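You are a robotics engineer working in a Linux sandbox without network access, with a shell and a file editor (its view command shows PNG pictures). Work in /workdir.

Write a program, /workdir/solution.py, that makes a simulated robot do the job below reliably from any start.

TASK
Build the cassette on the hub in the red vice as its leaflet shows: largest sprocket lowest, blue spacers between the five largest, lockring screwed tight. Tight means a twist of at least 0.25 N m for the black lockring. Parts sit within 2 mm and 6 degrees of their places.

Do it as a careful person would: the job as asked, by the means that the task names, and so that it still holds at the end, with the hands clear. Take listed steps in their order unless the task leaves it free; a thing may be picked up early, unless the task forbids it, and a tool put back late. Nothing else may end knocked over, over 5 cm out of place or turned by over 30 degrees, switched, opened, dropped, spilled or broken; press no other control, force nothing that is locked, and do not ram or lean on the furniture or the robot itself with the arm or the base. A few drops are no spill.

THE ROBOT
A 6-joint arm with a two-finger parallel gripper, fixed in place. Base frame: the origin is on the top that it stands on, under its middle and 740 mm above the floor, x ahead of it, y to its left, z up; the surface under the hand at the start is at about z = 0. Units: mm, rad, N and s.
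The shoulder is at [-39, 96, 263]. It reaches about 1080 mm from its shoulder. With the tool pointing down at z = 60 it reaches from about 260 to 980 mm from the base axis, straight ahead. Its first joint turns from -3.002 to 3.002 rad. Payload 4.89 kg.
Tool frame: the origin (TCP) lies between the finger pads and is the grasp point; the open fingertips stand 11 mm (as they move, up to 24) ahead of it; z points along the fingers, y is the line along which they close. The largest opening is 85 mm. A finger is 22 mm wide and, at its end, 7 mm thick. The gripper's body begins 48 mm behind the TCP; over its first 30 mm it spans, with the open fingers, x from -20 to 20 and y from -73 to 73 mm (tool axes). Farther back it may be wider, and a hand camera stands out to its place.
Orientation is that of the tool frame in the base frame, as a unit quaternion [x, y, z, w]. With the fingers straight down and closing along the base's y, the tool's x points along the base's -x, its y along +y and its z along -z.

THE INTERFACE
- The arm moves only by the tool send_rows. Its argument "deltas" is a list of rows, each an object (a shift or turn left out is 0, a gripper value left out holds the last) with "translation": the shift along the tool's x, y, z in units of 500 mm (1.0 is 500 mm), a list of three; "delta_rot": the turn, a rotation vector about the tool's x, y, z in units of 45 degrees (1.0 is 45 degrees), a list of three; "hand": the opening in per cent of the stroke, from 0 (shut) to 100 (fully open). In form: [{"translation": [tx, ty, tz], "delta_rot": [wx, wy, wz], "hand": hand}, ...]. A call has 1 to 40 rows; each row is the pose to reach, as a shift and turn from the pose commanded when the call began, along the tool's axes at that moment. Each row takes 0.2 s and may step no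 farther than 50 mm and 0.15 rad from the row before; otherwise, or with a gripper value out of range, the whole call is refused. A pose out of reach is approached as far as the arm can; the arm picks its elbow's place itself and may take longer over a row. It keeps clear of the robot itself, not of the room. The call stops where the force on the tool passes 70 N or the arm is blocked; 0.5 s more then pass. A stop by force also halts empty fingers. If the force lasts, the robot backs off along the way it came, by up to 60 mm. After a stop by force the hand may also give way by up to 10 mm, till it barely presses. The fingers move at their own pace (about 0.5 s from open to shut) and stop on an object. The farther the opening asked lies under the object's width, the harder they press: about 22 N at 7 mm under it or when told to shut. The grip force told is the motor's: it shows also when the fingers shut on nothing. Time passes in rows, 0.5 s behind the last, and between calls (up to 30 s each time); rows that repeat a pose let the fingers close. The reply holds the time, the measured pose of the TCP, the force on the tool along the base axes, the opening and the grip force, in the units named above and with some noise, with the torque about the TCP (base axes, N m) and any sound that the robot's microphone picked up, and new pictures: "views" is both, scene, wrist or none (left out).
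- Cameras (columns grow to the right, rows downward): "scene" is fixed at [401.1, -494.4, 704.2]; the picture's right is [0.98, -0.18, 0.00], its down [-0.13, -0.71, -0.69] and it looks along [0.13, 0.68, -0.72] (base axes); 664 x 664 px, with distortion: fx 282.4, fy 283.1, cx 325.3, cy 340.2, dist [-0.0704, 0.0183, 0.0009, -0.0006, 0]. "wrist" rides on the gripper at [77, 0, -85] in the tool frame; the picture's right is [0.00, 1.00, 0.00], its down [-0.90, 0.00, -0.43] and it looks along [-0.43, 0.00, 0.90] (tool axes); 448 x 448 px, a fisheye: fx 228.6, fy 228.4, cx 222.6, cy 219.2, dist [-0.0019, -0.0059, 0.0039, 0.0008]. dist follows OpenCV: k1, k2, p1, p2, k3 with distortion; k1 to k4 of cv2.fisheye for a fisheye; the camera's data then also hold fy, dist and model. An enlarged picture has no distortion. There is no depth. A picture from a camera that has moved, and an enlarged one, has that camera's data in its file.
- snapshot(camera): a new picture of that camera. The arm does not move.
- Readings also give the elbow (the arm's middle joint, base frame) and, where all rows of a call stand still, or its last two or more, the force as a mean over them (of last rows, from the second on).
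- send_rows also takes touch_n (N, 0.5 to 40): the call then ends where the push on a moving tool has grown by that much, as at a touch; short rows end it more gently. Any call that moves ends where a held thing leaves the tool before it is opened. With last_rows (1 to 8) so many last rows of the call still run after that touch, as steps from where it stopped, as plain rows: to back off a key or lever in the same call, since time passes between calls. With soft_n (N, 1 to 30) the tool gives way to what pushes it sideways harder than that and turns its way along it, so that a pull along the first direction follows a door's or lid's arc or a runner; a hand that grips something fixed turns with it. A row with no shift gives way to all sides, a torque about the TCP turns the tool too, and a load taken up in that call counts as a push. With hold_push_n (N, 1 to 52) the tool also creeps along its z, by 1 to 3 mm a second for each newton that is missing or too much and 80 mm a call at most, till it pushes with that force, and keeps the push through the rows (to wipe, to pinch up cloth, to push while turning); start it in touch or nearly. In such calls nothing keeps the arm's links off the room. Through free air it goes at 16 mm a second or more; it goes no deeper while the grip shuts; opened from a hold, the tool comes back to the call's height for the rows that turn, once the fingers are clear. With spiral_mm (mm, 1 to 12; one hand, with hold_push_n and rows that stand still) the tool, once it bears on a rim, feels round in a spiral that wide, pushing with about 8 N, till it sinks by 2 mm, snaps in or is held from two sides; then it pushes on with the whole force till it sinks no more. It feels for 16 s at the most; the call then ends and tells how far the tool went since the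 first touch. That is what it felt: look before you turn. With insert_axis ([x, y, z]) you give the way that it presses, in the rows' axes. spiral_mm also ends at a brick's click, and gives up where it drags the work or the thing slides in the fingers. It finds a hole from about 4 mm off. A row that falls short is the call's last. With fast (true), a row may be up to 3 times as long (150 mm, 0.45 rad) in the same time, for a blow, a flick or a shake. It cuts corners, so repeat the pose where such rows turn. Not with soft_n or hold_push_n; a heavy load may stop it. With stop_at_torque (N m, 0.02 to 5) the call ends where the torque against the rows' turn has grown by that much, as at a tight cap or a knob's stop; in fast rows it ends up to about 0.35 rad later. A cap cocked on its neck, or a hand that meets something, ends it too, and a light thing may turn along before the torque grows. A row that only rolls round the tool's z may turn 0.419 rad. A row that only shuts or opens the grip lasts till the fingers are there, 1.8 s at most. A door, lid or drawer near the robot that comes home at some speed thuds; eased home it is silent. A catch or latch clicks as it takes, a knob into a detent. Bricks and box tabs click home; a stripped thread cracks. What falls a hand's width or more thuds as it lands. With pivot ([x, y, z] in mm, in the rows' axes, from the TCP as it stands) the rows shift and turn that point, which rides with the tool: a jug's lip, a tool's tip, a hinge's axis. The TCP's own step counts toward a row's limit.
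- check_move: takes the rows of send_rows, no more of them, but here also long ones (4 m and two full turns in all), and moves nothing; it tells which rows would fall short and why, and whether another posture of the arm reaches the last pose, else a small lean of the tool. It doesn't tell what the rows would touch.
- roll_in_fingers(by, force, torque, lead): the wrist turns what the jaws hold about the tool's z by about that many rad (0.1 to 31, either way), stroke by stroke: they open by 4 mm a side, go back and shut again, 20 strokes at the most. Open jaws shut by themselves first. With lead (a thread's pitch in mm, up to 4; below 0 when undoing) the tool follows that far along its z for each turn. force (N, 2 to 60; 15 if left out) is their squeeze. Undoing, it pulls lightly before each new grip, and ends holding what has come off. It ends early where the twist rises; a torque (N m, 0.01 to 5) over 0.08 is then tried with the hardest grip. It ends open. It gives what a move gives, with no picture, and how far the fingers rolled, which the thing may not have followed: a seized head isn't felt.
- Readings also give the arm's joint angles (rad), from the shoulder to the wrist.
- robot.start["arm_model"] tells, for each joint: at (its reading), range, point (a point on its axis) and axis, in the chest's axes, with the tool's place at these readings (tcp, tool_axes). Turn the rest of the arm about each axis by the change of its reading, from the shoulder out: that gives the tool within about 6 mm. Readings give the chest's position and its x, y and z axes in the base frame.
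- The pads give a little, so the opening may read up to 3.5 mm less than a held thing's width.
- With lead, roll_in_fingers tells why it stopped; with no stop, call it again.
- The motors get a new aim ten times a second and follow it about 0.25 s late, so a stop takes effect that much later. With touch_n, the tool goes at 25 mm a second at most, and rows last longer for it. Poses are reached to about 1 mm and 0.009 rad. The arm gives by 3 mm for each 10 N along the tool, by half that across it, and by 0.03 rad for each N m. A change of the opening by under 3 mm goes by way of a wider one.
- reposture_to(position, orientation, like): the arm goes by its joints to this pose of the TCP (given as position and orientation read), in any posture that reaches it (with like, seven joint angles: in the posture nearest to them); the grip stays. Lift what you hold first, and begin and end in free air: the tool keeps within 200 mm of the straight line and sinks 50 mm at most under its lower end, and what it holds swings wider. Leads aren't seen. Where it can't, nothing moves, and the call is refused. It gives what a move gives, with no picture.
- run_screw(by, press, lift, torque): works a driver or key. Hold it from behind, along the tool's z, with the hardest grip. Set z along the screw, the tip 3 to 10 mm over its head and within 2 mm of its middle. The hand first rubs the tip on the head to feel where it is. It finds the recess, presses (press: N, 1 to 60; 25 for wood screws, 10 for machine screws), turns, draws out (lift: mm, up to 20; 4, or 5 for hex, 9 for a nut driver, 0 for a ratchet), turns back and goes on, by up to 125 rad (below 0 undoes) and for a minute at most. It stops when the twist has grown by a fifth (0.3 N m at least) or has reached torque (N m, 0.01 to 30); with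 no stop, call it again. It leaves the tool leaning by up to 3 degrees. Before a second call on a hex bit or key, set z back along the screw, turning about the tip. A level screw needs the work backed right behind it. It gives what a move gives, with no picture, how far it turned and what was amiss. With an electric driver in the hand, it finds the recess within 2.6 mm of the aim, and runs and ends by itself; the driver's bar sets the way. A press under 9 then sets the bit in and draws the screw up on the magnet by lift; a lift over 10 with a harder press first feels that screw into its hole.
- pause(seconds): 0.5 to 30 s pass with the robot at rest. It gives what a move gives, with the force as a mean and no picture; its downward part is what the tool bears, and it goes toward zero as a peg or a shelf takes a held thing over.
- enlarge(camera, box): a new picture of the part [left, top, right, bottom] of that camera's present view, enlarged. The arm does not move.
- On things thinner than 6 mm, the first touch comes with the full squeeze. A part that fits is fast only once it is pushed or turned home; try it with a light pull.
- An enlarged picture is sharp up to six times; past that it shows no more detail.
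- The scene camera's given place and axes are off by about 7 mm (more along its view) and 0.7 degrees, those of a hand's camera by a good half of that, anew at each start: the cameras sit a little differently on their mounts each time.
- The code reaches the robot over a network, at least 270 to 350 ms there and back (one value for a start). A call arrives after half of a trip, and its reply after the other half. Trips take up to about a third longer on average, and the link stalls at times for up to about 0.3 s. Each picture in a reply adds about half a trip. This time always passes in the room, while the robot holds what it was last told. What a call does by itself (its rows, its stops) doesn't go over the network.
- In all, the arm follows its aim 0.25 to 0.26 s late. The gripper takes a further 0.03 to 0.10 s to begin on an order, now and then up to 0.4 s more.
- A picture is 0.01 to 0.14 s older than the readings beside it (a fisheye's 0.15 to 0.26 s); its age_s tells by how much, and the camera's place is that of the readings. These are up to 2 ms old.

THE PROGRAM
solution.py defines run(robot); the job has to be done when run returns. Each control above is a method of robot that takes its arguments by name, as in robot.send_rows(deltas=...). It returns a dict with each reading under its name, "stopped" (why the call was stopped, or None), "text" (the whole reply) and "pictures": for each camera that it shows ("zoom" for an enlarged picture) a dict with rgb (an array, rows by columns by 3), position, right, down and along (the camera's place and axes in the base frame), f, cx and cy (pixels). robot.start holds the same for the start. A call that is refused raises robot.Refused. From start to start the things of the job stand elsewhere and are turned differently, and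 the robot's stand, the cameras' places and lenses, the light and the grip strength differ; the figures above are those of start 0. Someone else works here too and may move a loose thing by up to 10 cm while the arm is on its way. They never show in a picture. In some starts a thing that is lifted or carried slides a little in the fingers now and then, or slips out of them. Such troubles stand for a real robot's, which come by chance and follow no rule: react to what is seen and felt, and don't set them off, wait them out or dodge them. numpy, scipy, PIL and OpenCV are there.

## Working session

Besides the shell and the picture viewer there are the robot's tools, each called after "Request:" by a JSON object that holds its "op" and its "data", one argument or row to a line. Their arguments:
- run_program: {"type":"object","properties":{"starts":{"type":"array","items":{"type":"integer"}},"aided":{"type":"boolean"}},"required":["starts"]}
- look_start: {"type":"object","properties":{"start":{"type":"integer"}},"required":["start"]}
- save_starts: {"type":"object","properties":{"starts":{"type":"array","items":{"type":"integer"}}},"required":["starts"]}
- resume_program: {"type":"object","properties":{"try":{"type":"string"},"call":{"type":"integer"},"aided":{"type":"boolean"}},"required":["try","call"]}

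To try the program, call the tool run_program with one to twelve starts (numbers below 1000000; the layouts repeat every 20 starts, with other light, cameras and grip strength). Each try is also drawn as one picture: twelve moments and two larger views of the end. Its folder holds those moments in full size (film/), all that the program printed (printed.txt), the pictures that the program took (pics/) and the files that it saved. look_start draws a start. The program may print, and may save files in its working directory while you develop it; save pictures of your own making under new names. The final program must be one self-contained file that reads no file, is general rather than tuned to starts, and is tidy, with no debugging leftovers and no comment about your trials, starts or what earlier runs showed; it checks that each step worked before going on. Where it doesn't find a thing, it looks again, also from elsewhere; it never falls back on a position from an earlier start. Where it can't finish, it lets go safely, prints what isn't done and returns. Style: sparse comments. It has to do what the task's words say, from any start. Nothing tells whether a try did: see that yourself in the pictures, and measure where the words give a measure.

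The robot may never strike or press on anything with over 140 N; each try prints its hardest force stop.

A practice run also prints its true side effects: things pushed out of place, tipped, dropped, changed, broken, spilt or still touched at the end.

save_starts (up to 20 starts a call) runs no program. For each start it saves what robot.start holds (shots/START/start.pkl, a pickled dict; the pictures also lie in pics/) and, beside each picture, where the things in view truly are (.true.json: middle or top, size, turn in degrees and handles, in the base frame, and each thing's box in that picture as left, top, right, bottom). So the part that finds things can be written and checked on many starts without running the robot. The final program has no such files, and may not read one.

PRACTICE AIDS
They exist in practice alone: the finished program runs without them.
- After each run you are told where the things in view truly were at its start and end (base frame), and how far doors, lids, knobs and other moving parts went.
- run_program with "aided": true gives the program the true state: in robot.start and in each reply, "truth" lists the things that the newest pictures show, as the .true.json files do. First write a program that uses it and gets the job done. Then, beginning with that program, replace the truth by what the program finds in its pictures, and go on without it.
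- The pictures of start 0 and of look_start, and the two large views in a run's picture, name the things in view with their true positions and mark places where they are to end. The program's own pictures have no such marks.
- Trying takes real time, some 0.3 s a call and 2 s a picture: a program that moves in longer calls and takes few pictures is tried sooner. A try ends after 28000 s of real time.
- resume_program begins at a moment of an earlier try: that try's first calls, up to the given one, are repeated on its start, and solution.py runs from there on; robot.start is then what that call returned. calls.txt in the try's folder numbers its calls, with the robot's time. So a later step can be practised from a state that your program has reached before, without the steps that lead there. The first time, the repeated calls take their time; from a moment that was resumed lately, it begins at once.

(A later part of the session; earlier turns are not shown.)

View /workdir/tmp/a.png

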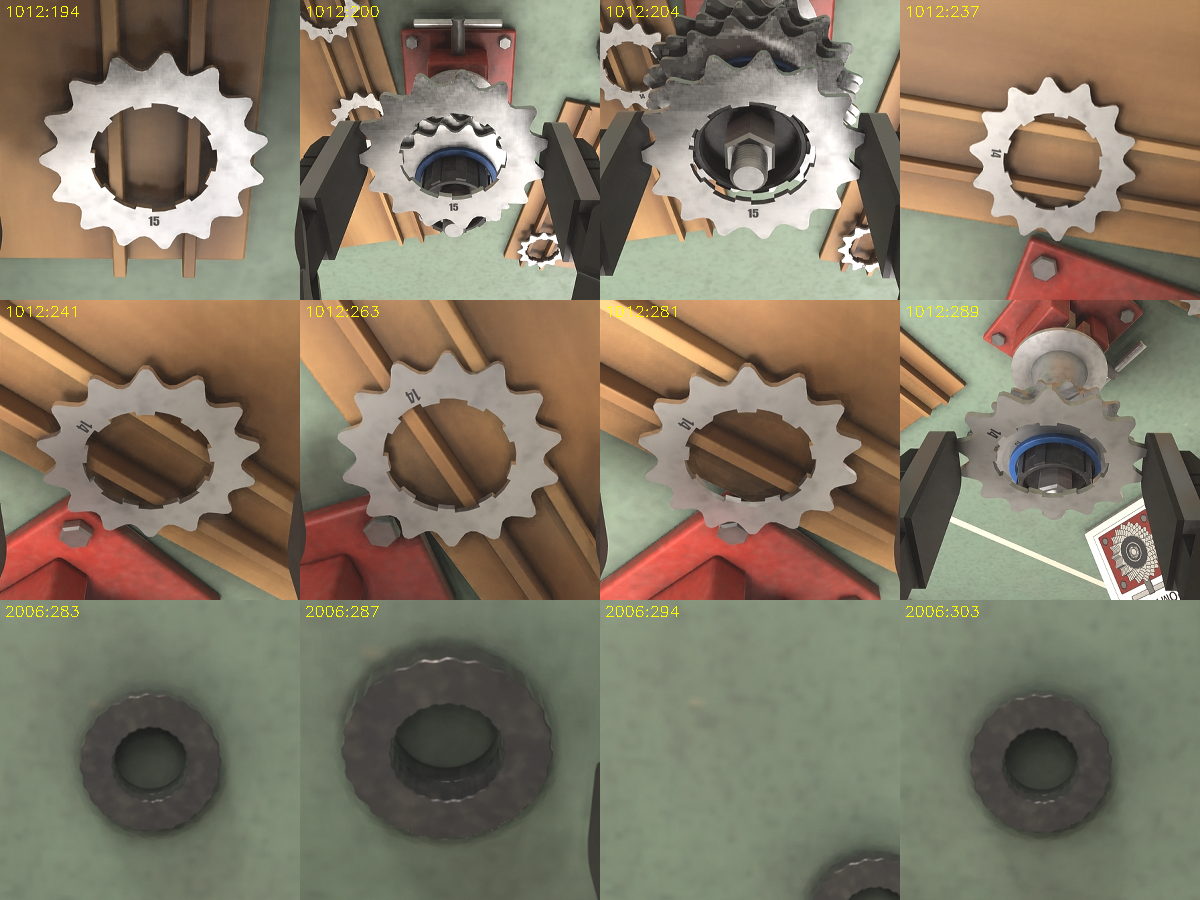

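```bash
cd /workdir && cat build.sh && diff -r src tmp/src_032; wc -l src/*.py solution.py
```

```text
#!/bin/bash
cd /workdir
if [ "$1" = debug ]; then cat src/a_vision.py src/b_robot.py src/z_debug.py $2 > solution.py
else cat src/a_vision.py src/b_robot.py | grep -v '#D$' | sed 's/#F //' > solution.py; fi
python3 -c "import ast;ast.parse(open('/workdir/solution.py').read())"
diff -r src/a_vision.py tmp/src_032/a_vision.py
154c154
< KINDS = list(dict.fromkeys(STACK)) + [LOCKRING]  #D
---
> KINDS = list(dict.fromkeys(STACK)) + [LOCKRING]
diff -r src/b_robot.py tmp/src_032/b_robot.py
295,304c295,297
<         if found[1] >= (0.75 if kind.teeth else 0.6):
<             return found
<         pose, quality = match_part(pic, kind, guess, self.white, search)
<         if kind.teeth and quality > 0:
<             # Lugs are faint against another sprocket, so a turn by whole teeth needs a clearly better fit.
<             turned = (pose.inverse() * guess).yaw
<             back = level([0, 0, 0], turned - wrap(turned, math.tau / kind.teeth))
<             found = best([found, fit(pic, kind.edges, pose * back, (3, 2))])
<             quality -= 0.06
<         return best([found, (pose, quality)])
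---
>         if found[1] < (0.75 if kind.teeth else 0.6):
>             found = best([found, match_part(pic, kind, guess, self.white, search)])
>         return found
   471 src/a_vision.py
   681 src/b_robot.py
    57 src/z_debug.py
  1118 solution.py
  2327 total
```

```bash
cd /workdir && cat src/b_robot.py | sed -n 1,360p
```

```text
# ---------------------------------------------------------------- the arm and its camera

CAMERA_PITCH = 0.4449
MOUNT = Pose(np.array([77.0, 0.0, -84.2]), turn('y', -CAMERA_PITCH) @ turn('z', math.pi / 2))
STROKE = 85.0
NEAREST = 285.0  # any nearer to its first joint, and the arm leans back into the room behind it


class Trouble(Exception):
    """The job can't go on."""


class Mishap(Exception):
    """This attempt at a part has failed."""


def fingertips(gap):
    """How far ahead of the TCP the fingers end."""
    return math.sqrt(57.15 ** 2 - (gap / 2 - 5.4) ** 2) - 32.7


def hand_hull(gap):
    """Points round the fingers, their links, the palm and the camera's bracket, in the tool's frame."""
    def box(x0, x1, y, *zs):
        t = np.linspace(0, 1, 25)[:, None]
        corners = np.array([[x0, -y], [x1, -y], [x1, y], [x0, y], [x0, -y]])
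        ring = np.vstack([a + t * (b - a) for a, b in zip(corners, corners[1:])])
        return [np.column_stack([ring, np.full(len(ring), z)]) for z in zs]
    palm = [outline(38.0, around(36), z)[:, :3] for z in (-96, -130)]
    return np.vstack(box(-11, 11, gap / 2 + 12, 24, 0) + box(-20, 20, max(70, gap / 2 + 35), -18, -55, -90)
                     + box(-56, 100, 16, -76, -120) + palm)


def lies_low(kind, part):
    return part.tilted or part.p[2] < kind.rest - 3


def hugs_ground(kind, part):
    """Level pads ride up over so thin a plate; it has to be taken by their corners."""
    return kind.height < 3 and lies_low(kind, part) and not part.tilted


def wrist_turn(pose):
    return wrap(pose.yaw - azimuth(pose.p))


def leg(a, b, step):
    """Poses from a to b, turning the way that keeps the last joint off its stops."""
    spin = wrist_turn(b) - wrist_turn(a) + wrap(azimuth(b.p) - azimuth(a.p))
    lean = Rot.from_matrix((turn('z', spin) @ a.R).T @ b.R).as_rotvec()
    n = max(1, math.ceil(np.linalg.norm(b.p - a.p) / step), math.ceil((abs(spin) + np.linalg.norm(lean)) / 0.14))
    return [Pose(a.p + (b.p - a.p) * t, turn('z', spin * t) @ a.R @ Rot.from_rotvec(lean * t).as_matrix())
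            for t in np.arange(1, n + 1) / n]


def nearest(path, point):
    """The pose on a path that lies nearest to a point."""
    poses = [Pose(a.p + (b.p - a.p) * t, b.R) for a, b in zip(path, path[1:]) for t in np.linspace(0, 1, 21)]
    return min(poses, key=lambda pose: np.linalg.norm(pose.p - point))


class Arm:
    def __init__(self, robot):
        self.robot = robot
        self.lens = robot.start['pictures']['wrist']
        self.foot = np.array(robot.start['arm_model']['point'][0])
        self.mount = MOUNT
        self.read(robot.start)

    def read(self, reply, aim=None):
        """Takes in a reply; aim is the pose that is now commanded, where that is known."""
        self.reply = reply
        self.tool = Pose(np.array(reply['position'], float), Rot.from_quat(reply['orientation']).as_matrix())
        self.gap = reply['finger_gap']
        self.aim = aim if aim is not None and np.linalg.norm(aim.p - self.tool.p) < 7 else self.tool
        return reply

    def rows(self, poses, gap=None):
        rows = []
        for pose in poses:
            d = self.aim.inverse() * pose
            rows.append({'translation': (d.p / 500).tolist(),
                         'delta_rot': (Rot.from_matrix(d.R).as_rotvec() / (math.pi / 4)).tolist()})
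            if gap is not None:
                rows[-1]['hand'] = float(np.clip(100 * gap / STROKE, 0, 100))
        return rows

    def send(self, poses, gap=None, **options):
        start = self.aim
        reply = self.robot.send_rows(deltas=self.rows(poses, gap), **options)
        arrived = not reply['stopped'] and 'out of reach' not in reply['text']
        aim = poses[-1] if arrived and 'hold_push_n' not in options else None
        if "on the row's line" in reply['text']:
            aim = nearest([start] + poses, np.array(reply['position']))
        self.read(reply, aim)
        if not arrived: dbg('   stopped:', str(reply['stopped'])[:60], self.tool.p, reply['contact_force'])  #D
        if 'sound' in reply['text'] or 'heard' in reply['text']: dbg('   SOUND', [l for l in reply['text'].split('\n') if 'sound' in l or 'heard' in l])  #D
        return arrived

    def move(self, *targets, gap=None, step=45.0, **options):
        """Goes through the poses in turn; False if it was stopped or fell short."""
        path = []
        for target in targets:
            path += leg(path[-1] if path else self.aim, target, step)
        return all(self.send(path[k:k + 40], gap, **options) for k in range(0, len(path), 40))

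    def trimmed(self, pose):
        """The aim that brings the tool to a pose near by, allowing for how far it now lags its aim."""
        return Pose(pose.p + self.aim.p - self.tool.p, self.aim.R @ self.tool.R.T @ pose.R)

    def reaches(self, pose):
        return (apart(pose.p, self.foot) > NEAREST - 10
                and 'fall short' not in self.robot.check_move(deltas=self.rows([pose]))['text'])

    def grip(self, gap):
        self.send([self.aim] * 3, gap)

    def feel_in(self, width):
        """Presses lightly and circles till what is held sinks into its place."""
        self.send([self.aim] * 10, hold_push_n=6, spiral_mm=width, insert_axis=(-self.aim.R[2]).tolist())

    def roll(self, by, **options):
        return self.read(self.robot.roll_in_fingers(by=by, lead=math.copysign(THREAD_PITCH, by), **options))

    def picture(self, box):
        """An enlarged picture. Its camera's place is a second reading of the tool's pose, so both are blended."""
        pic = self.robot.enlarge(camera='wrist', box=[int(round(v)) for v in box])['pictures']['zoom']
        told = camera_of(pic) * MOUNT.inverse()
        self.tool = Pose(0.6 * told.p + 0.4 * np.array(self.reply['position']), told.R)
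        pic = seen_from(pic, self.tool * self.mount)
        keep(pic, self.tool)  #D
        return pic

    def look(self, centre, radius):
        rim = centre + radius * np.array([heading(t) for t in around(16)])
        uv = project(seen_from(self.lens, self.tool * self.mount), rim)
        half = float(np.clip(np.ptp(uv, axis=0).max() / 2, 32, 150))
        u, v = ((uv.max(0) + uv.min(0)) / 2).clip(half, len(self.lens['rgb']) - 1 - half)
        return self.picture([u - half, v - half, u + half, v + half])


# ---------------------------------------------------------------- the job

class Job:
    def __init__(self, robot):
        self.arm = Arm(robot)
        self.white = np.zeros(2)
        self.hub = None
        self.built = []
        self.seen = []
        self.bad_grips = []
        self.taken = None
        self.bench = grid(level([0, 0, 0]), 1200, 4)
        self.room = np.full(self.bench.shape[:2], 999.0)

    @property
    def cruise(self):
        """A height of the TCP at which anything held clears the axle."""
        return (self.hub.p[2] if self.hub else HUB_HEIGHT) + AXLE_TOP + 45

    @property
    def stack_top(self):
        return self.hub.p[2] + SEAT + sum(kind.height for kind in self.built)

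    @property
    def to_do(self):
        return (STACK + [LOCKRING])[len(self.built):]

    def travel(self, target, **options):
        """Up, across and down to a pose."""
        here = self.arm.aim
        route = [pose.shifted(UP * (self.cruise - pose.p[2])) for pose in (here, target) if pose.p[2] < self.cruise - 3]
        return self.arm.move(*route, target, **options)

    def hover(self, camera_place, yaw, pitch=0.0, roll=0.0):
        R = hand_down(camera_place, yaw).R @ turn('y', pitch) @ turn('x', roll)
        return Pose(camera_place - R @ self.arm.mount.p, R)

    # ------------------------------------------------------------ finding the hub

    def vice_places(self):
        arm = self.arm
        guesses = [g for pic in arm.robot.start['pictures'].values() for g in vice_guesses(pic)]
        yield from (at for _, at in sorted(guesses, key=lambda g: -g[0])[:4])
        for side in (0.0, 0.7, -0.7):
            yaw = 0.4 + side
            self.travel(hand_down(450 * heading(yaw) + 420 * UP, yaw))
            pic = arm.robot.snapshot(camera='wrist')['pictures']['wrist']
            yield from (at for _, at in vice_guesses(pic)[:2])

    def find_hub(self):
        arm = self.arm
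        for guess in self.vice_places():
            top = np.array([guess[0], guess[1], HUB_HEIGHT])
            high = self.hover(top + 290 * UP, azimuth(top))
            if not arm.reaches(high) or not self.travel(high, gap=STROKE):
                continue
            pic = arm.look(top, 110)
            self.white = white_point(*sample(pic, grid(level(top - HUB_HEIGHT * UP), 200, 2)))
            top = hub_top(pic, top, 75)
            plate = None if top is None else vice_angle(pic, top, self.white)
            if plate is not None and self.measure_hub(top, plate):
                return
        raise Trouble('the hub in the red vice was not found')

    def measure_hub(self, top, plate):
        """Looks straight down on the hub with the hand in several attitudes, which also calibrates the camera."""
        arm, views = self.arm, []
        arm.mount, hub = MOUNT, level(top, plate)
        for height, side, pitch, roll in ((190, 0, 0, 0), (190, 0, 0.7, 0), (130, 1.4, 0, 0), (200, 1.4, 0.3, 0.4),
                                          (290, 0, 0.1, 0), (130, -1.4, 0, 0), (200, -1.4, 0.3, -0.4),
                                          (150, 0, -0.1, 0)):
            pose = self.hover(hub.p + height * UP, azimuth(top) + side, pitch, roll)
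            if not arm.reaches(pose) or not arm.move(pose):
                continue
            pic = arm.look(hub.p, 30 if views else 34)
            centre = hub_top(pic, hub.p, 14)
            if centre is None:
                continue
            turns = [hub.yaw] if views else plate + np.arange(5) * SPLINE / 5
            found, quality = max((fit(pic, HUB_EDGES, level(centre, t), (14, 10, 7, 5, 3, 2)) for t in turns),
                                 key=lambda r: r[1])
            dbg('hub view', found.p, deg(found.yaw), deg(found.tilt), quality)  #D
            if quality > 0.55:
                views.append((pic, arm.tool, find_edges(pic, HUB_EDGES, found, 1.5)))
                hub, arm.mount, jitter = calibrate(views, level(found.p, found.yaw), MOUNT)
                dbg('    ->', hub.p, deg(hub.yaw), arm.mount.p, deg(Rot.from_matrix(arm.mount.R @ MOUNT.R.T).as_rotvec()), jitter)  #D
            elif not views:
                return False
        if len(views) < 5 or jitter > 1.0:
            return False
        yaw = min(hub.yaw + np.arange(9) * SPLINE, key=lambda t: abs(wrap(t - plate, math.pi / 2)))
        self.hub = level(hub.p, wrap(yaw))
        dbg('HUB', self.hub.p, deg(self.hub.yaw), 'white', self.white)  #D
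        return True

    # ------------------------------------------------------------ finding the parts

    def posts(self):
        """The vice, the hub and what is on it as round posts: radius and height."""
        top = self.hub.p[2]
        heights = top + SEAT + np.cumsum([kind.height for kind in self.built])
        return [(29.5, top + SEAT - 4), (17.5, top + 0.6), (9.0, top + AXLE_TOP),
                *zip([kind.radius for kind in self.built], heights)]

    def behind_hub(self, pic, points, margin=4.0):
        """Which points the hub hides."""
        hidden = np.zeros(points.shape[:-1], bool)
        eye = pic['position'] - points
        across = self.hub.p[:2] - points[..., :2]
        for radius, height in self.posts():
            last = (height - points[..., 2]) / eye[..., 2]
            t = np.clip((across * eye[..., :2]).sum(-1) / (eye[..., :2] ** 2).sum(-1).clip(1e-6), 0, last)
            hidden |= (last > 0.005) & (np.linalg.norm(across - t[..., None] * eye[..., :2], axis=-1) < radius + margin)
        return hidden

    def survey(self, side):
        """Notes the parts and the standing leaflets seen from high over the hub, with the hand turned aside."""
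        centre = self.hub.p * [1, 1, 0]
        self.travel(hand_down(centre + 350 * UP, azimuth(centre) + side), gap=STROKE)
        points = grid(level(centre + 16 * UP), 470, 1)
        workable = np.linalg.norm((points - self.arm.foot)[..., :2], axis=-1) > NEAREST
        for box in ([20, 40, 240, 260], [208, 40, 428, 260]):
            pic = self.arm.picture(box)
            rgb, ok = sample(pic, points)
            ok &= ~self.behind_hub(pic, points)
            maps = colours(rgb, ok, self.white)
            grounded = band_mean(maps['bench'] + maps['wood'] - 0.3 * ok, 1, 30, 60) > 0
            for kind in dict.fromkeys(self.to_do):
                scores = part_score(rgb, maps, 1, kind) * (ok & workable & grounded)
                for score, place in peaks(scores, points, 20, 0.4, 6):
                    self.seen.append((kind, score, place))
            rgb, ok = sample(pic, self.bench)
            paper = colours(rgb, ok & ~self.behind_hub(pic, self.bench), self.white)['paper'] > 0.5
            paper = cv2.morphologyEx(paper.astype(np.uint8), cv2.MORPH_CLOSE, disc(3))
            paper = cv2.morphologyEx(paper, cv2.MORPH_OPEN, disc(10))
            self.room = np.minimum(self.room, 4 * cv2.distanceTransform(1 - paper, cv2.DIST_L2, 3).clip(0, 250))
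        dbg('seen', [(k.name[:2], [(int(p[0]), int(p[1])) for p in self.likely(k)[:4 if k is SPACER else 2]]) for k in dict.fromkeys(self.to_do)])  #D

    def likely(self, kind):
        """Where this part may lie, the best place first. Among dark rings, nearness to the hub counts too."""
        def doubt(sighting):
            return apart(sighting[2], self.hub.p) / (500 if kind is LOCKRING else 5000) - sighting[1]
        places = []
        for _, _, place in sorted((s for s in self.seen if s[0] is kind), key=doubt):
            if all(apart(place, other) > 20 for other in places):
                places.append(place)
        return places

    def refit(self, pic, kind, guess, search):
        """A part's pose near a close guess, and how well it fits."""
        found = fit(pic, kind.edges, guess, (8, 5, 3, 2))
        if found[1] >= (0.75 if kind.teeth else 0.6):
            return found
        pose, quality = match_part(pic, kind, guess, self.white, search)
        if kind.teeth and quality > 0:
            # Lugs are faint against another sprocket, so a turn by whole teeth needs a clearly better fit.
            turned = (pose.inverse() * guess).yaw
            back = level([0, 0, 0], turned - wrap(turned, math.tau / kind.teeth))
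            found = best([found, fit(pic, kind.edges, pose * back, (3, 2))])
            quality -= 0.06
        return best([found, (pose, quality)])

    def inspect(self, kind, place, heights, view=0):
        """A closer look from above for a part with its top near these heights: its pose and the picture, or None."""
        def hub_in_the_way(yaw):
            return -round(min(apart(place - 45 * heading(yaw), self.hub.p), 110))
        yaw = sorted((azimuth(place) + side for side in (0, 1.3, -1.3, 2.4, -2.4)), key=hub_in_the_way)[view]
        self.travel(hand_down([place[0], place[1], self.cruise], yaw), gap=STROKE)
        planes = [level([place[0], place[1], z]) for z in heights]
        pic = self.arm.look(planes[0].p, kind.radius + 22)
        pose, quality = best(match_part(pic, kind, plane, self.white, 18) for plane in planes)
        if quality < 0.6:
            slopes = [Pose(planes[0].p, Rot.from_rotvec(0.5 * heading(t)).as_matrix()) for t in around(10)]
            pose, quality = best([(pose, quality), *(match_part(pic, kind, s, self.white, 18) for s in slopes)])
        dbg(' inspect', kind.name, pose.p, deg(pose.yaw), deg(pose.tilt), quality)  #D
        return (pose, pic) if quality > 0.58 and min(heights) - 8 < pose.p[2] < max(heights) + 20 else None

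    def locate(self, kind):
        for attempt, sides in enumerate([(), (0.0, 1.57), (-0.8, 0.8), (-1.57, 2.4)]):
            if sides:
                self.seen = []
            for side in sides:
                self.survey(side)
            for place in self.likely(kind)[:attempt + 1]:
                found = self.inspect(kind, place, (kind.rest, kind.height + 3), max(attempt - 1, 0))
                if found:
                    return found
        raise Trouble(f'the {kind.name} was not found')

    # ------------------------------------------------------------ picking up

    def clearance(self, tool, gap):
        """How far the hand, coming down to this pose, stays from the hub, the vice and the leaflets."""
        if apart(tool.p, self.hub.p) < 25:
            return 20.0
        hull = hand_hull(gap) @ tool.R.T + tool.p
        off = np.hypot(*(hull - self.hub.p)[:, :2].T)
        least = min(np.min(off[hull[:, 2] < height + 3] - r, initial=100) for r, height in [VICE, *self.posts()])
        room = ndi.map_coordinates(self.room, ((hull - self.bench[0, 0])[:, 1::-1] / 4).T, order=1, mode='nearest')
        return float(min(least, (room + 0.35 * hull[:, 2].clip(0) - 4).min()))

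    @staticmethod
    def grasp_pose(kind, part, yaw, lean):
        """The hand stands square to the part, but for a lean about the line along which it closes."""
        normal = part.normal
        R = Rot.align_vectors([normal], [UP])[0].as_matrix() @ turn('z', yaw) @ DOWN @ turn('y', lean)
        if hugs_ground(kind, part):
            tips = placed(outline(kind.radius, around(kind.teeth), -kind.bite), part)
            across = tips @ R[:, 1]
            corner = np.array([-9.5 * np.sign(R[2, 0]), 0, fingertips(kind.width)])
            return Pose((tips[across.argmin()] + tips[across.argmax()]) / 2 - R @ corner, R)
        bite = kind.bite - 7 * abs(math.sin(lean))
        # What props up a tilted part lies under its higher half, so the fingers keep to the lower one.
        downhill = 4 * R[:, 0] * np.clip(-R[2, 0] / 0.1, -1, 1) if part.tilted else 0.0
        return Pose(part.p + downhill - normal * bite - R[:, 2] * fingertips(kind.width), R)

    def plan_grasp(self, kind, part, pic):
```

```bash
cd /workdir && cat src/b_robot.py | sed -n 360,700p; cat src/z_debug.py
```

```text
    def plan_grasp(self, kind, part, pic):
        """The hand's turn and lean: pads on the tips of two teeth, clear of the rails and of what stands near."""
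        on_rails = not part.tilted and abs(part.p[2] - RAIL_TOP - kind.height) < 4.5
        rails = rail_direction(pic, part, kind, self.white) if on_rails else None
        if kind.teeth:
            gaps = part.yaw + np.arange(kind.teeth) * math.tau / kind.teeth
            yaws = np.add.outer(gaps, [math.pi / 2, -math.pi / 2]).ravel()
        else:
            yaws = (rails or 0.0) + np.arange(36) * math.tau / 36
        leans = (0, 0.2, -0.2, 0.35, -0.35) + (0.55, -0.55) * part.tilted
        if hugs_ground(kind, part):
            yaws, leans = yaws + math.pi / kind.teeth / (1 + kind.teeth % 2), (0.3, -0.3)
        out = kind.radius + np.linspace(2, 13, 12)
        tips = np.array([[[x, side * y, 0] for x in range(-11, 12) for y in out] for side in (1, -1)])

        def footing(yaw):
            """How free the ground is where the fingertips would come down."""
            rgb, ok = sample(pic, tips @ turn('z', yaw).T + part.p)
            under = colours(rgb, ok, self.white)
            score = 30 * ((under['bench'] + under['wood']).mean() - 1)
            if rails is None:
                clutter = np.log(rgb.mean(-1) + 5).std(1).max()
                return score - 100 * clutter - 150 * abs(heading(yaw + math.pi / 2) @ part.normal)
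            off = abs(wrap(yaw - rails, math.pi))
            return score - 5 * off - 10 * max(0.0, 14 - (kind.width / 2 * math.cos(off) - 11 * math.sin(off)))

        def merit(plan):
            yaw, lean = plan
            tool = self.grasp_pose(kind, part, yaw, lean)
            clearance, twist = self.clearance(tool, kind.width + 10), abs(wrist_turn(tool))
            score = min(clearance, 20) + 3 * min(clearance - 6, 0) - 45 * abs(lean) - 3 * twist - 100 * (twist > 2.6)
            if kind.teeth:
                score -= 15 * (abs(wrap(yaw + self.hub.yaw - part.yaw - azimuth(self.hub.p))) > 2.4)
            return score + footing(yaw) - 25 * sum(abs(wrap(yaw - bad, math.pi)) < 0.4 for bad in self.bad_grips)
        plans = sorted(((yaw, lean) for yaw in yaws for lean in leans), key=merit, reverse=True)
        for plan in plans[:12]:
            if self.arm.reaches(self.grasp_pose(kind, part, *plan)):
                dbg(' plan', deg(plan[0]), plan[1], 'rails', None if rails is None else deg(rails), 'merit', merit(plan), 'clear', self.clearance(self.grasp_pose(kind, part, *plan), kind.width + 10))  #D
                return plan
        raise Trouble(f'the {kind.name} is out of reach')

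    def straddle(self, kind, part, grasp):
        """Brings the open fingers down on both sides of a part; whether they get far enough."""
        arm = self.arm
        # The fingers reach farther as they shut, so close to the ground the open ones first feel for it.
        low = lies_low(kind, part)
        opening = min(kind.width + (6 if low else 10), STROKE)
        growth = fingertips(kind.width) - fingertips(opening)
        arm.move(grasp.shifted(9 * part.normal), step=5, touch_n=4, gap=opening)
        for _ in range(3):
            reached = arm.move(arm.trimmed(grasp.shifted(-growth * low * part.normal)), step=2, touch_n=4)
            miss = grasp.R.T @ (arm.tool.p - grasp.p)
            if low or not reached or (abs(miss[2]) < 0.7 and abs(miss).max() < 1.6):
                break
        dbg(' down', miss, reached)  #D
        if low or not reached:
            arm.move(arm.aim.shifted(growth * part.normal), step=2)
        return reached or miss[2] + kind.bite - growth > 0.8

    def pick(self, kind, part, pic):
        """Takes up a part and gives its pose in the hand."""
        arm = self.arm
        plan = self.plan_grasp(kind, part, pic)
        opening = min(kind.width + 10, STROKE)
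        near = self.grasp_pose(kind, part, *plan).shifted(25 * part.normal)
        self.travel(near.shifted(UP * max(self.cruise - near.p[2], 0)), gap=opening)
        guard = {'touch_n': 8} if self.clearance(near.shifted(-25 * part.normal), opening) < 8 else {}
        if not arm.move(near, **guard):
            self.bad_grips.append(plan[0])
            raise Mishap('the way to it is blocked')
        seen, quality = self.refit(arm.look(part.p, kind.radius + 8), kind, part, 6)
        dbg(' again', seen.p, deg(seen.yaw), deg(seen.tilt), quality)  #D
        if quality < 0.4 or (kind.teeth and abs(wrap(seen.yaw - part.yaw, math.tau / kind.teeth)) > 0.06):
            raise Mishap('it has moved')
        if self.straddle(kind, seen, self.grasp_pose(kind, seen, *plan)):
            arm.grip(kind.width - 6 if lies_low(kind, seen) else 0)
        dbg(' gripped', arm.gap, kind.width, arm.reply['grip_force'], (arm.tool.inverse() * seen).p, arm.reply['contact_force'])  #D
        if not self.holding(kind):
            self.bad_grips.append(plan[0])
            raise Mishap('the fingers did not get hold of it')
        self.taken = arm.aim
        self.seen = [s for s in self.seen if apart(s[2], part.p) > 20]
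        held = arm.tool.inverse() * seen
        held.p[1] = 0.0
        self.carry(kind, arm.move(arm.aim.shifted(12 * UP), step=4))
        if lies_low(kind, seen) and not hugs_ground(kind, seen):
            arm.grip(0)
            dbg(' shut', arm.gap - kind.width, arm.reply['grip_force'])  #D
            self.carry(kind)
        return held

    def holding(self, kind):
        return kind.width - 5 < self.arm.gap < 2 * kind.radius + 2 and self.arm.reply['grip_force'] > 5

    def carry(self, kind, arrived=True):
        if not self.holding(kind):
            raise Mishap('it slipped out')
        if not arrived:
            raise Mishap('the arm was stopped')

    def let_go(self, kind):
        """Lays a held part back where it was taken from, and lifts the open hand clear."""
        arm = self.arm
        if self.taken is not None and self.holding(kind):
            self.travel(self.taken.shifted(30 * UP))
            arm.move(self.taken, step=3, touch_n=3)
            self.seen.append((kind, 1.0, self.taken.p))
        if arm.gap < kind.width + 4:
            arm.grip(min(kind.width + 10, STROKE))
        self.taken = None
        self.rise()

    def rise(self):
        aim = self.arm.aim
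        if aim.p[2] < self.cruise - 3:
            self.arm.move(aim.shifted(UP * (self.cruise - aim.p[2])))

    # ------------------------------------------------------------ putting on

    def in_hand(self, kind, held, search):
        """Measures afresh how a part lies between the fingers."""
        arm = self.arm
        pic = arm.look((arm.tool * held).p, kind.radius + search + 2)
        guess = arm.tool * held
        pose, quality = self.refit(pic, kind, guess, search)
        dbg(' in hand', (arm.tool.inverse() * pose).p, 'moved', (arm.tool.inverse() * pose).p - held.p, 'tilt', deg(pose.tilt), 'dyaw', deg(wrap(pose.yaw - guess.yaw)), quality, arm.gap)  #D
        if quality < 0.4:
            raise Mishap('it has shifted in the fingers')
        return arm.tool.inverse() * pose

    def onto_hub(self, kind, held, yaw, underside):
        """The tool's pose that sets the held part level on the hub's axis, its underside at that height."""
        return level([self.hub.p[0], self.hub.p[1], underside + kind.height], yaw) * held.inverse()

    def part_yaw(self, kind, held):
        """A sprocket goes on turned as the leaflet draws it, or by whole splines from that."""
        if kind.teeth:
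            yaws = self.hub.yaw + SPLINE * np.array([0, 1, -1, 2, -2, 3, -3, 4, -4])
            return next(y for y in yaws if abs(wrist_turn(self.onto_hub(kind, held, y, 0))) < 2.5)
        tool = self.arm.tool
        return (tool * held).yaw + wrap(azimuth(self.hub.p) - tool.yaw)

    def lowest(self, kind, held):
        """How low a held part's underside can go before it seats or the fingertips meet a sprocket."""
        if kind is LOCKRING:
            return self.hub.p[2]
        corners = np.array([[x, y * self.arm.gap / 2, fingertips(self.arm.gap)] for x in (-11, 11) for y in (-1, 1)])
        overhang = -((corners - held.p) @ held.R[:, 2]).min() - kind.height
        if self.built and self.built[-1] is SPACER:
            overhang -= SPACER.height
        return self.stack_top + (max(overhang, 0.0) if self.built else 0.0)

    def lower(self, kind, held, yaw):
        """Lowers a held part from just over the hub; whether it is far enough on to be let go."""
        arm, top, lowest = self.arm, self.hub.p[2], self.lowest(kind, held)

        def underside():
            return (arm.tool * held).p[2] - kind.height
        arm.move(*(arm.trimmed(self.onto_hub(kind, held, yaw, z)) for z in (max(top, lowest) + 1.5, lowest - 1.5)),
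                 step=2, touch_n=5)
        dbg(' lowered: top', underside() - top, 'lowest', underside() - lowest, 'xy', ((arm.tool * held).p - self.hub.p)[:2], arm.reply['contact_force'])  #D
        if lowest < top + 0.7 and underside() > min(lowest + 0.6, top - 2) and self.holding(kind):
            arm.feel_in(2)
            dbg(' felt: top', underside() - top, 'lowest', underside() - lowest, 'xy', ((arm.tool * held).p - self.hub.p)[:2], arm.reply['contact_force'])  #D
        if lowest + 1.5 < underside() < top - 3 and self.holding(kind):
            arm.move(arm.aim.shifted((lowest - 1 - underside()) * UP), step=2, touch_n=8)
            dbg(' pushed: lowest', underside() - lowest)  #D
        self.carry(kind)
        return apart((arm.tool * held).p, self.hub.p) < 2.5 and underside() < max(top - 3, lowest + 0.8)

    def slide_on(self, kind, held):
        """Carries a part over the axle and lets it go on the splines or the thread; gives its turn."""
        arm, top = self.arm, self.hub.p[2]
        over = self.onto_hub(kind, held, self.part_yaw(kind, held), top + AXLE_TOP + 14)
        self.carry(kind, self.travel(over.shifted(50 * over.R[:, 0] * [1, 1, 0])))
        held = self.in_hand(kind, held, 10)
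        yaw = self.part_yaw(kind, held)
        self.carry(kind, arm.move(self.onto_hub(kind, held, yaw, top + AXLE_TOP + 8)))
        for twist in (0.0, 0.04, -0.04, 0.0):
            arm.move(self.onto_hub(kind, held, yaw + twist, max(top, self.lowest(kind, held)) + 3), step=5, touch_n=4)
            self.carry(kind)
            held = self.in_hand(kind, held, 4)
            dbg(' off', (arm.tool * held).p - self.hub.p, deg(wrap((arm.tool * held).yaw - yaw)), deg((arm.tool * held).tilt))  #D
            if self.lower(kind, held, yaw + twist):
                arm.grip(min(kind.width + 9, STROKE))
                self.taken = None
                return yaw
            arm.move(arm.aim.shifted(4 * UP), step=2)
        raise Mishap('it does not go on')

    def seated(self, kind, yaw):
        """Whether the picture shows the part lying flat at its height in the stack."""
        want = level([self.hub.p[0], self.hub.p[1], self.stack_top + kind.height], yaw)
        pic = self.arm.look(want.p, kind.radius + 6)

        def visible(edges):
            return edges[~self.behind_hub(pic, placed(edges, want), 0.8)]
        rim = visible(kind.rim)
        if kind.teeth:
            pose, quality = fit(pic, rim, want, (10, 7, 5, 3, 2))
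        else:
            pose, _ = fit(pic, rim, want, (14, 10, 8), free=(2,))
            face = placed(visible(outline(kind.radius - 1, around(60))), pose)
            quality = colours(*sample(pic, face[None]), self.white)['blue'].mean()
        rise = pose.p[2] - want.p[2]
        dbg(' seated', rise, 'yaw', deg(wrap(pose.yaw - yaw)), 'tilt', deg(pose.tilt), quality, len(rim))  #D
        return quality > 0.42 and -2.6 < rise < (0.4 if kind.teeth else 2.0) and not pose.tilted

    def on_hub(self, kind):
        heights = np.linspace(self.hub.p[2], self.stack_top, 3) + kind.height
        return next(filter(None, (self.inspect(kind, self.hub.p, heights, view) for view in (0, 3, 4))), None)

    def press_home(self, kind, yaw):
        """Pushes a part down the splines with the fingertips; whether they get down to its proper height."""
        arm, gap, top = self.arm, 37.5, self.stack_top + kind.height
        centre = self.hub.p * [1, 1, 0] + fingertips(gap) * UP
        above = hand_down(centre + (self.hub.p[2] + AXLE_TOP + 5) * UP, yaw)
        arm.move(above)
        arm.grip(gap)
        arm.move(arm.trimmed(hand_down(centre + (top - 5) * UP, yaw)), step=2, touch_n=7)
        felt = arm.tool.p[2] - fingertips(gap) - top
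        dbg(' pressed', felt, arm.gap, arm.reply['contact_force'])  #D
        arm.move(above, step=8)
        arm.grip(STROKE)
        return felt < 0.5

    def seat(self, kind, yaw):
        """Checks that a part has gone all the way down, and pushes it there if it hangs."""
        if self.seated(kind, yaw):
            return
        found = self.on_hub(kind)
        if found and apart(found[0].p, self.hub.p) > 1.5:
            raise Mishap('it lies askew on the hub')
        down = any(self.press_home(kind, azimuth(self.hub.p) + side) for side in (0, 0.8, -0.8))
        if not (down and self.seated(kind, yaw)):
            raise Mishap('it is not seated')

    def put_on(self, kind, part, pic):
        if kind is not LOCKRING:
            self.seat(kind, self.slide_on(kind, self.pick(kind, part, pic)))
            return
        if apart(part.p, self.hub.p) > 1.5:
            self.slide_on(kind, self.pick(kind, part, pic))
        self.screw_down()

    # ------------------------------------------------------------ the lockring

    def ring_height(self, guess):
        """How far the lockring's top stands over the splines."""
        pic = self.arm.look(self.hub.p + guess * UP, 30)
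        ring, quality = match_part(pic, LOCKRING, level(self.hub.p + guess * UP), self.white, 4)
        dbg(' ring', ring.p - self.hub.p, deg(ring.tilt), quality)  #D
        if quality < 0.4 or apart(ring.p, self.hub.p) > 3:
            raise Mishap('it is not on the thread')
        return ring.p[2] - self.hub.p[2]

    def screw_down(self):
        """Turns the lockring in short runs, looks at its height after each, and tightens it once it is down."""
        arm, torque = self.arm, 0.4
        height = self.ring_height(LOCKRING.height)
        for _ in range(9):
            hold = hand_down(self.hub.p + UP * (height - 5.7 + fingertips(LOCKRING.width)), arm.aim.yaw)
            arm.move(hold.shifted(3 * UP), step=8, touch_n=5, gap=52)
            arm.move(arm.trimmed(hold), step=2, touch_n=5)
            mark(self, 'roll')  #D
            left = (height - LOCKRING_HOME) / THREAD_PITCH * math.tau
            reply = arm.roll(min(12.5, left - 4)) if left > 10 else arm.roll(10.0, torque=torque)
            dbg(' rolled', reply.get('fingers rolled'), reply.get('strokes'), reply['stopped'], arm.tool.p, arm.gap)  #D
            sunk = reply.get('fingers rolled', 0.0) / math.tau * THREAD_PITCH
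            height = self.ring_height(max(height - sunk, LOCKRING_HOME))
            if reply['stopped'] and height > LOCKRING_HOME + 1.5:
                print('The lockring binds before it is down, so it is undone and started afresh.')
                arm.roll(-6.0)
                arm.grip(52)
                height = self.ring_height(height)
            elif left <= 10:
                if 'torque asked for' in reply['text']:
                    return
                torque = max(torque - 0.03, 0.31)
        raise Trouble('the lockring did not come tight')

    # ------------------------------------------------------------ the whole

    def add(self, kind):
        """Fits one part. After a mishap it is taken from wherever it then lies, which may be on the hub."""
        fallen, self.bad_grips = None, []
        for _ in range(8):
            mark(self, kind.name)  #D
            try:
                self.put_on(kind, *(fallen or self.locate(kind)))
                return
            except Mishap as mishap:
                print(f'Trying the {kind.name} again: {mishap}.')
                dbg('MISHAP', mishap)  #D
            self.let_go(kind)
            fallen = None
            if apart(self.arm.tool.p, self.hub.p) < 130:
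                fallen = self.on_hub(kind)
                if kind is not LOCKRING and self.seated(kind, (fallen[0] if fallen else self.hub).yaw):
                    return
        raise Trouble(f'the {kind.name} could not be fitted')

    def build(self):
        if self.hub is None:  #D
            self.find_hub()  #D
        #F self.find_hub()
        while self.to_do:
            kind = self.to_do[0]
            self.add(kind)
            self.built.append(kind)
        self.rise()


def run(robot):
    job = Job(robot)
    try:
        job.build()
        print('The cassette is built and its lockring is tight.')
    except (Trouble, robot.Refused) as trouble:
        print(f'Stopped: {trouble}. Not fitted:', ', '.join(kind.name for kind in job.to_do))
        if job.to_do:
            job.let_go(job.to_do[0])


import pickle as _pickle
np.set_printoptions(suppress=True, precision=2, linewidth=200)
_LOG, _PICS, _STATES = [], [], {}
RESUME = None
def deg(x): return np.round(np.degrees(x), 1)
def dbg(*a): _LOG.append(' '.join(str(round(float(x), 2)) if isinstance(x, (float, np.floating)) else str(x) for x in a))
def keep(pic, tool):
    _PICS.append({**{k: v for k, v in pic.items() if k != 'rgb'}, 'png': cv2.imencode('.jpg', pic['rgb'], [1, 97])[1].tobytes(), 'tool': (tool.p, tool.R), 'call': _N[0]})
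    _LOG.append(f'      [pic {len(_PICS) - 1}]')
_N = [0]
class _Counted:
    def __init__(self, robot): self._r = robot; self.start = robot.start; self.Refused = robot.Refused
    def __getattr__(self, name):
        f = getattr(self._r, name)
        def g(**k):
            _N[0] += 1
            return f(**k)
        return g
def _plain(v):
    if isinstance(v, Pose): return ('Pose', v.p, v.R)
    if isinstance(v, Kind): return ('Kind', v.name)
    if isinstance(v, list): return [_plain(x) for x in v]
    if isinstance(v, tuple): return ('T', [_plain(x) for x in v])
    return v
def _rich(v):
    if isinstance(v, tuple) and isinstance(v[0], str) and v[0] == 'Pose': return Pose(v[1], v[2])
    if isinstance(v, tuple) and isinstance(v[0], str) and v[0] == 'Kind': return next(k for k in KINDS if k.name == v[1])
    if isinstance(v, tuple) and isinstance(v[0], str) and v[0] == 'T': return tuple(_rich(x) for x in v[1])
    if isinstance(v, list): return [_rich(x) for x in v]
    return v
def mark(job, label):
    dbg('==', label, 'call', _N[0], 't', job.arm.reply['time'])
    _STATES[_N[0]] = _pickle.dumps(({k: _plain(v) for k, v in vars(job).items() if k not in ('arm', 'bench', 'room')},
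        {k: _plain(v) if k != 'reply' else {a: b for a, b in v.items() if a != 'pictures'} for k, v in vars(job.arm).items() if k != 'robot'}))
def restore(job):
    j, a = _pickle.loads(_pickle.load(open(f'/workdir/runs/{RESUME[0]}/states.pkl', 'rb'))[RESUME[1]])
    for k, v in j.items(): setattr(job, k, _rich(v))
    for k, v in a.items(): setattr(job.arm, k, _rich(v))
    _N[0] = RESUME[1]
_init = Job.__init__
def _init2(self, robot):
    if RESUME:
        robot.start = dict(robot.start, pictures={'wrist': None}, position=[0, 0, 0], orientation=[0, 0, 0, 1], finger_gap=0, arm_model={'point': [[60, 0, 0]]})
    _init(self, robot)
    if RESUME: restore(self)
Job.__init__ = _init2
_run = run
def run(robot):
    _LOG.clear(); _PICS.clear()
    try:
        _run(_Counted(robot))
    finally:
        open('log.txt', 'w').write('\n'.join(_LOG).replace('\n      [pic', ' [pic') + '\n')
        _pickle.dump(_PICS, open('pics.pkl', 'wb'))
        _pickle.dump(_STATES, open('states.pkl', 'wb'))
```

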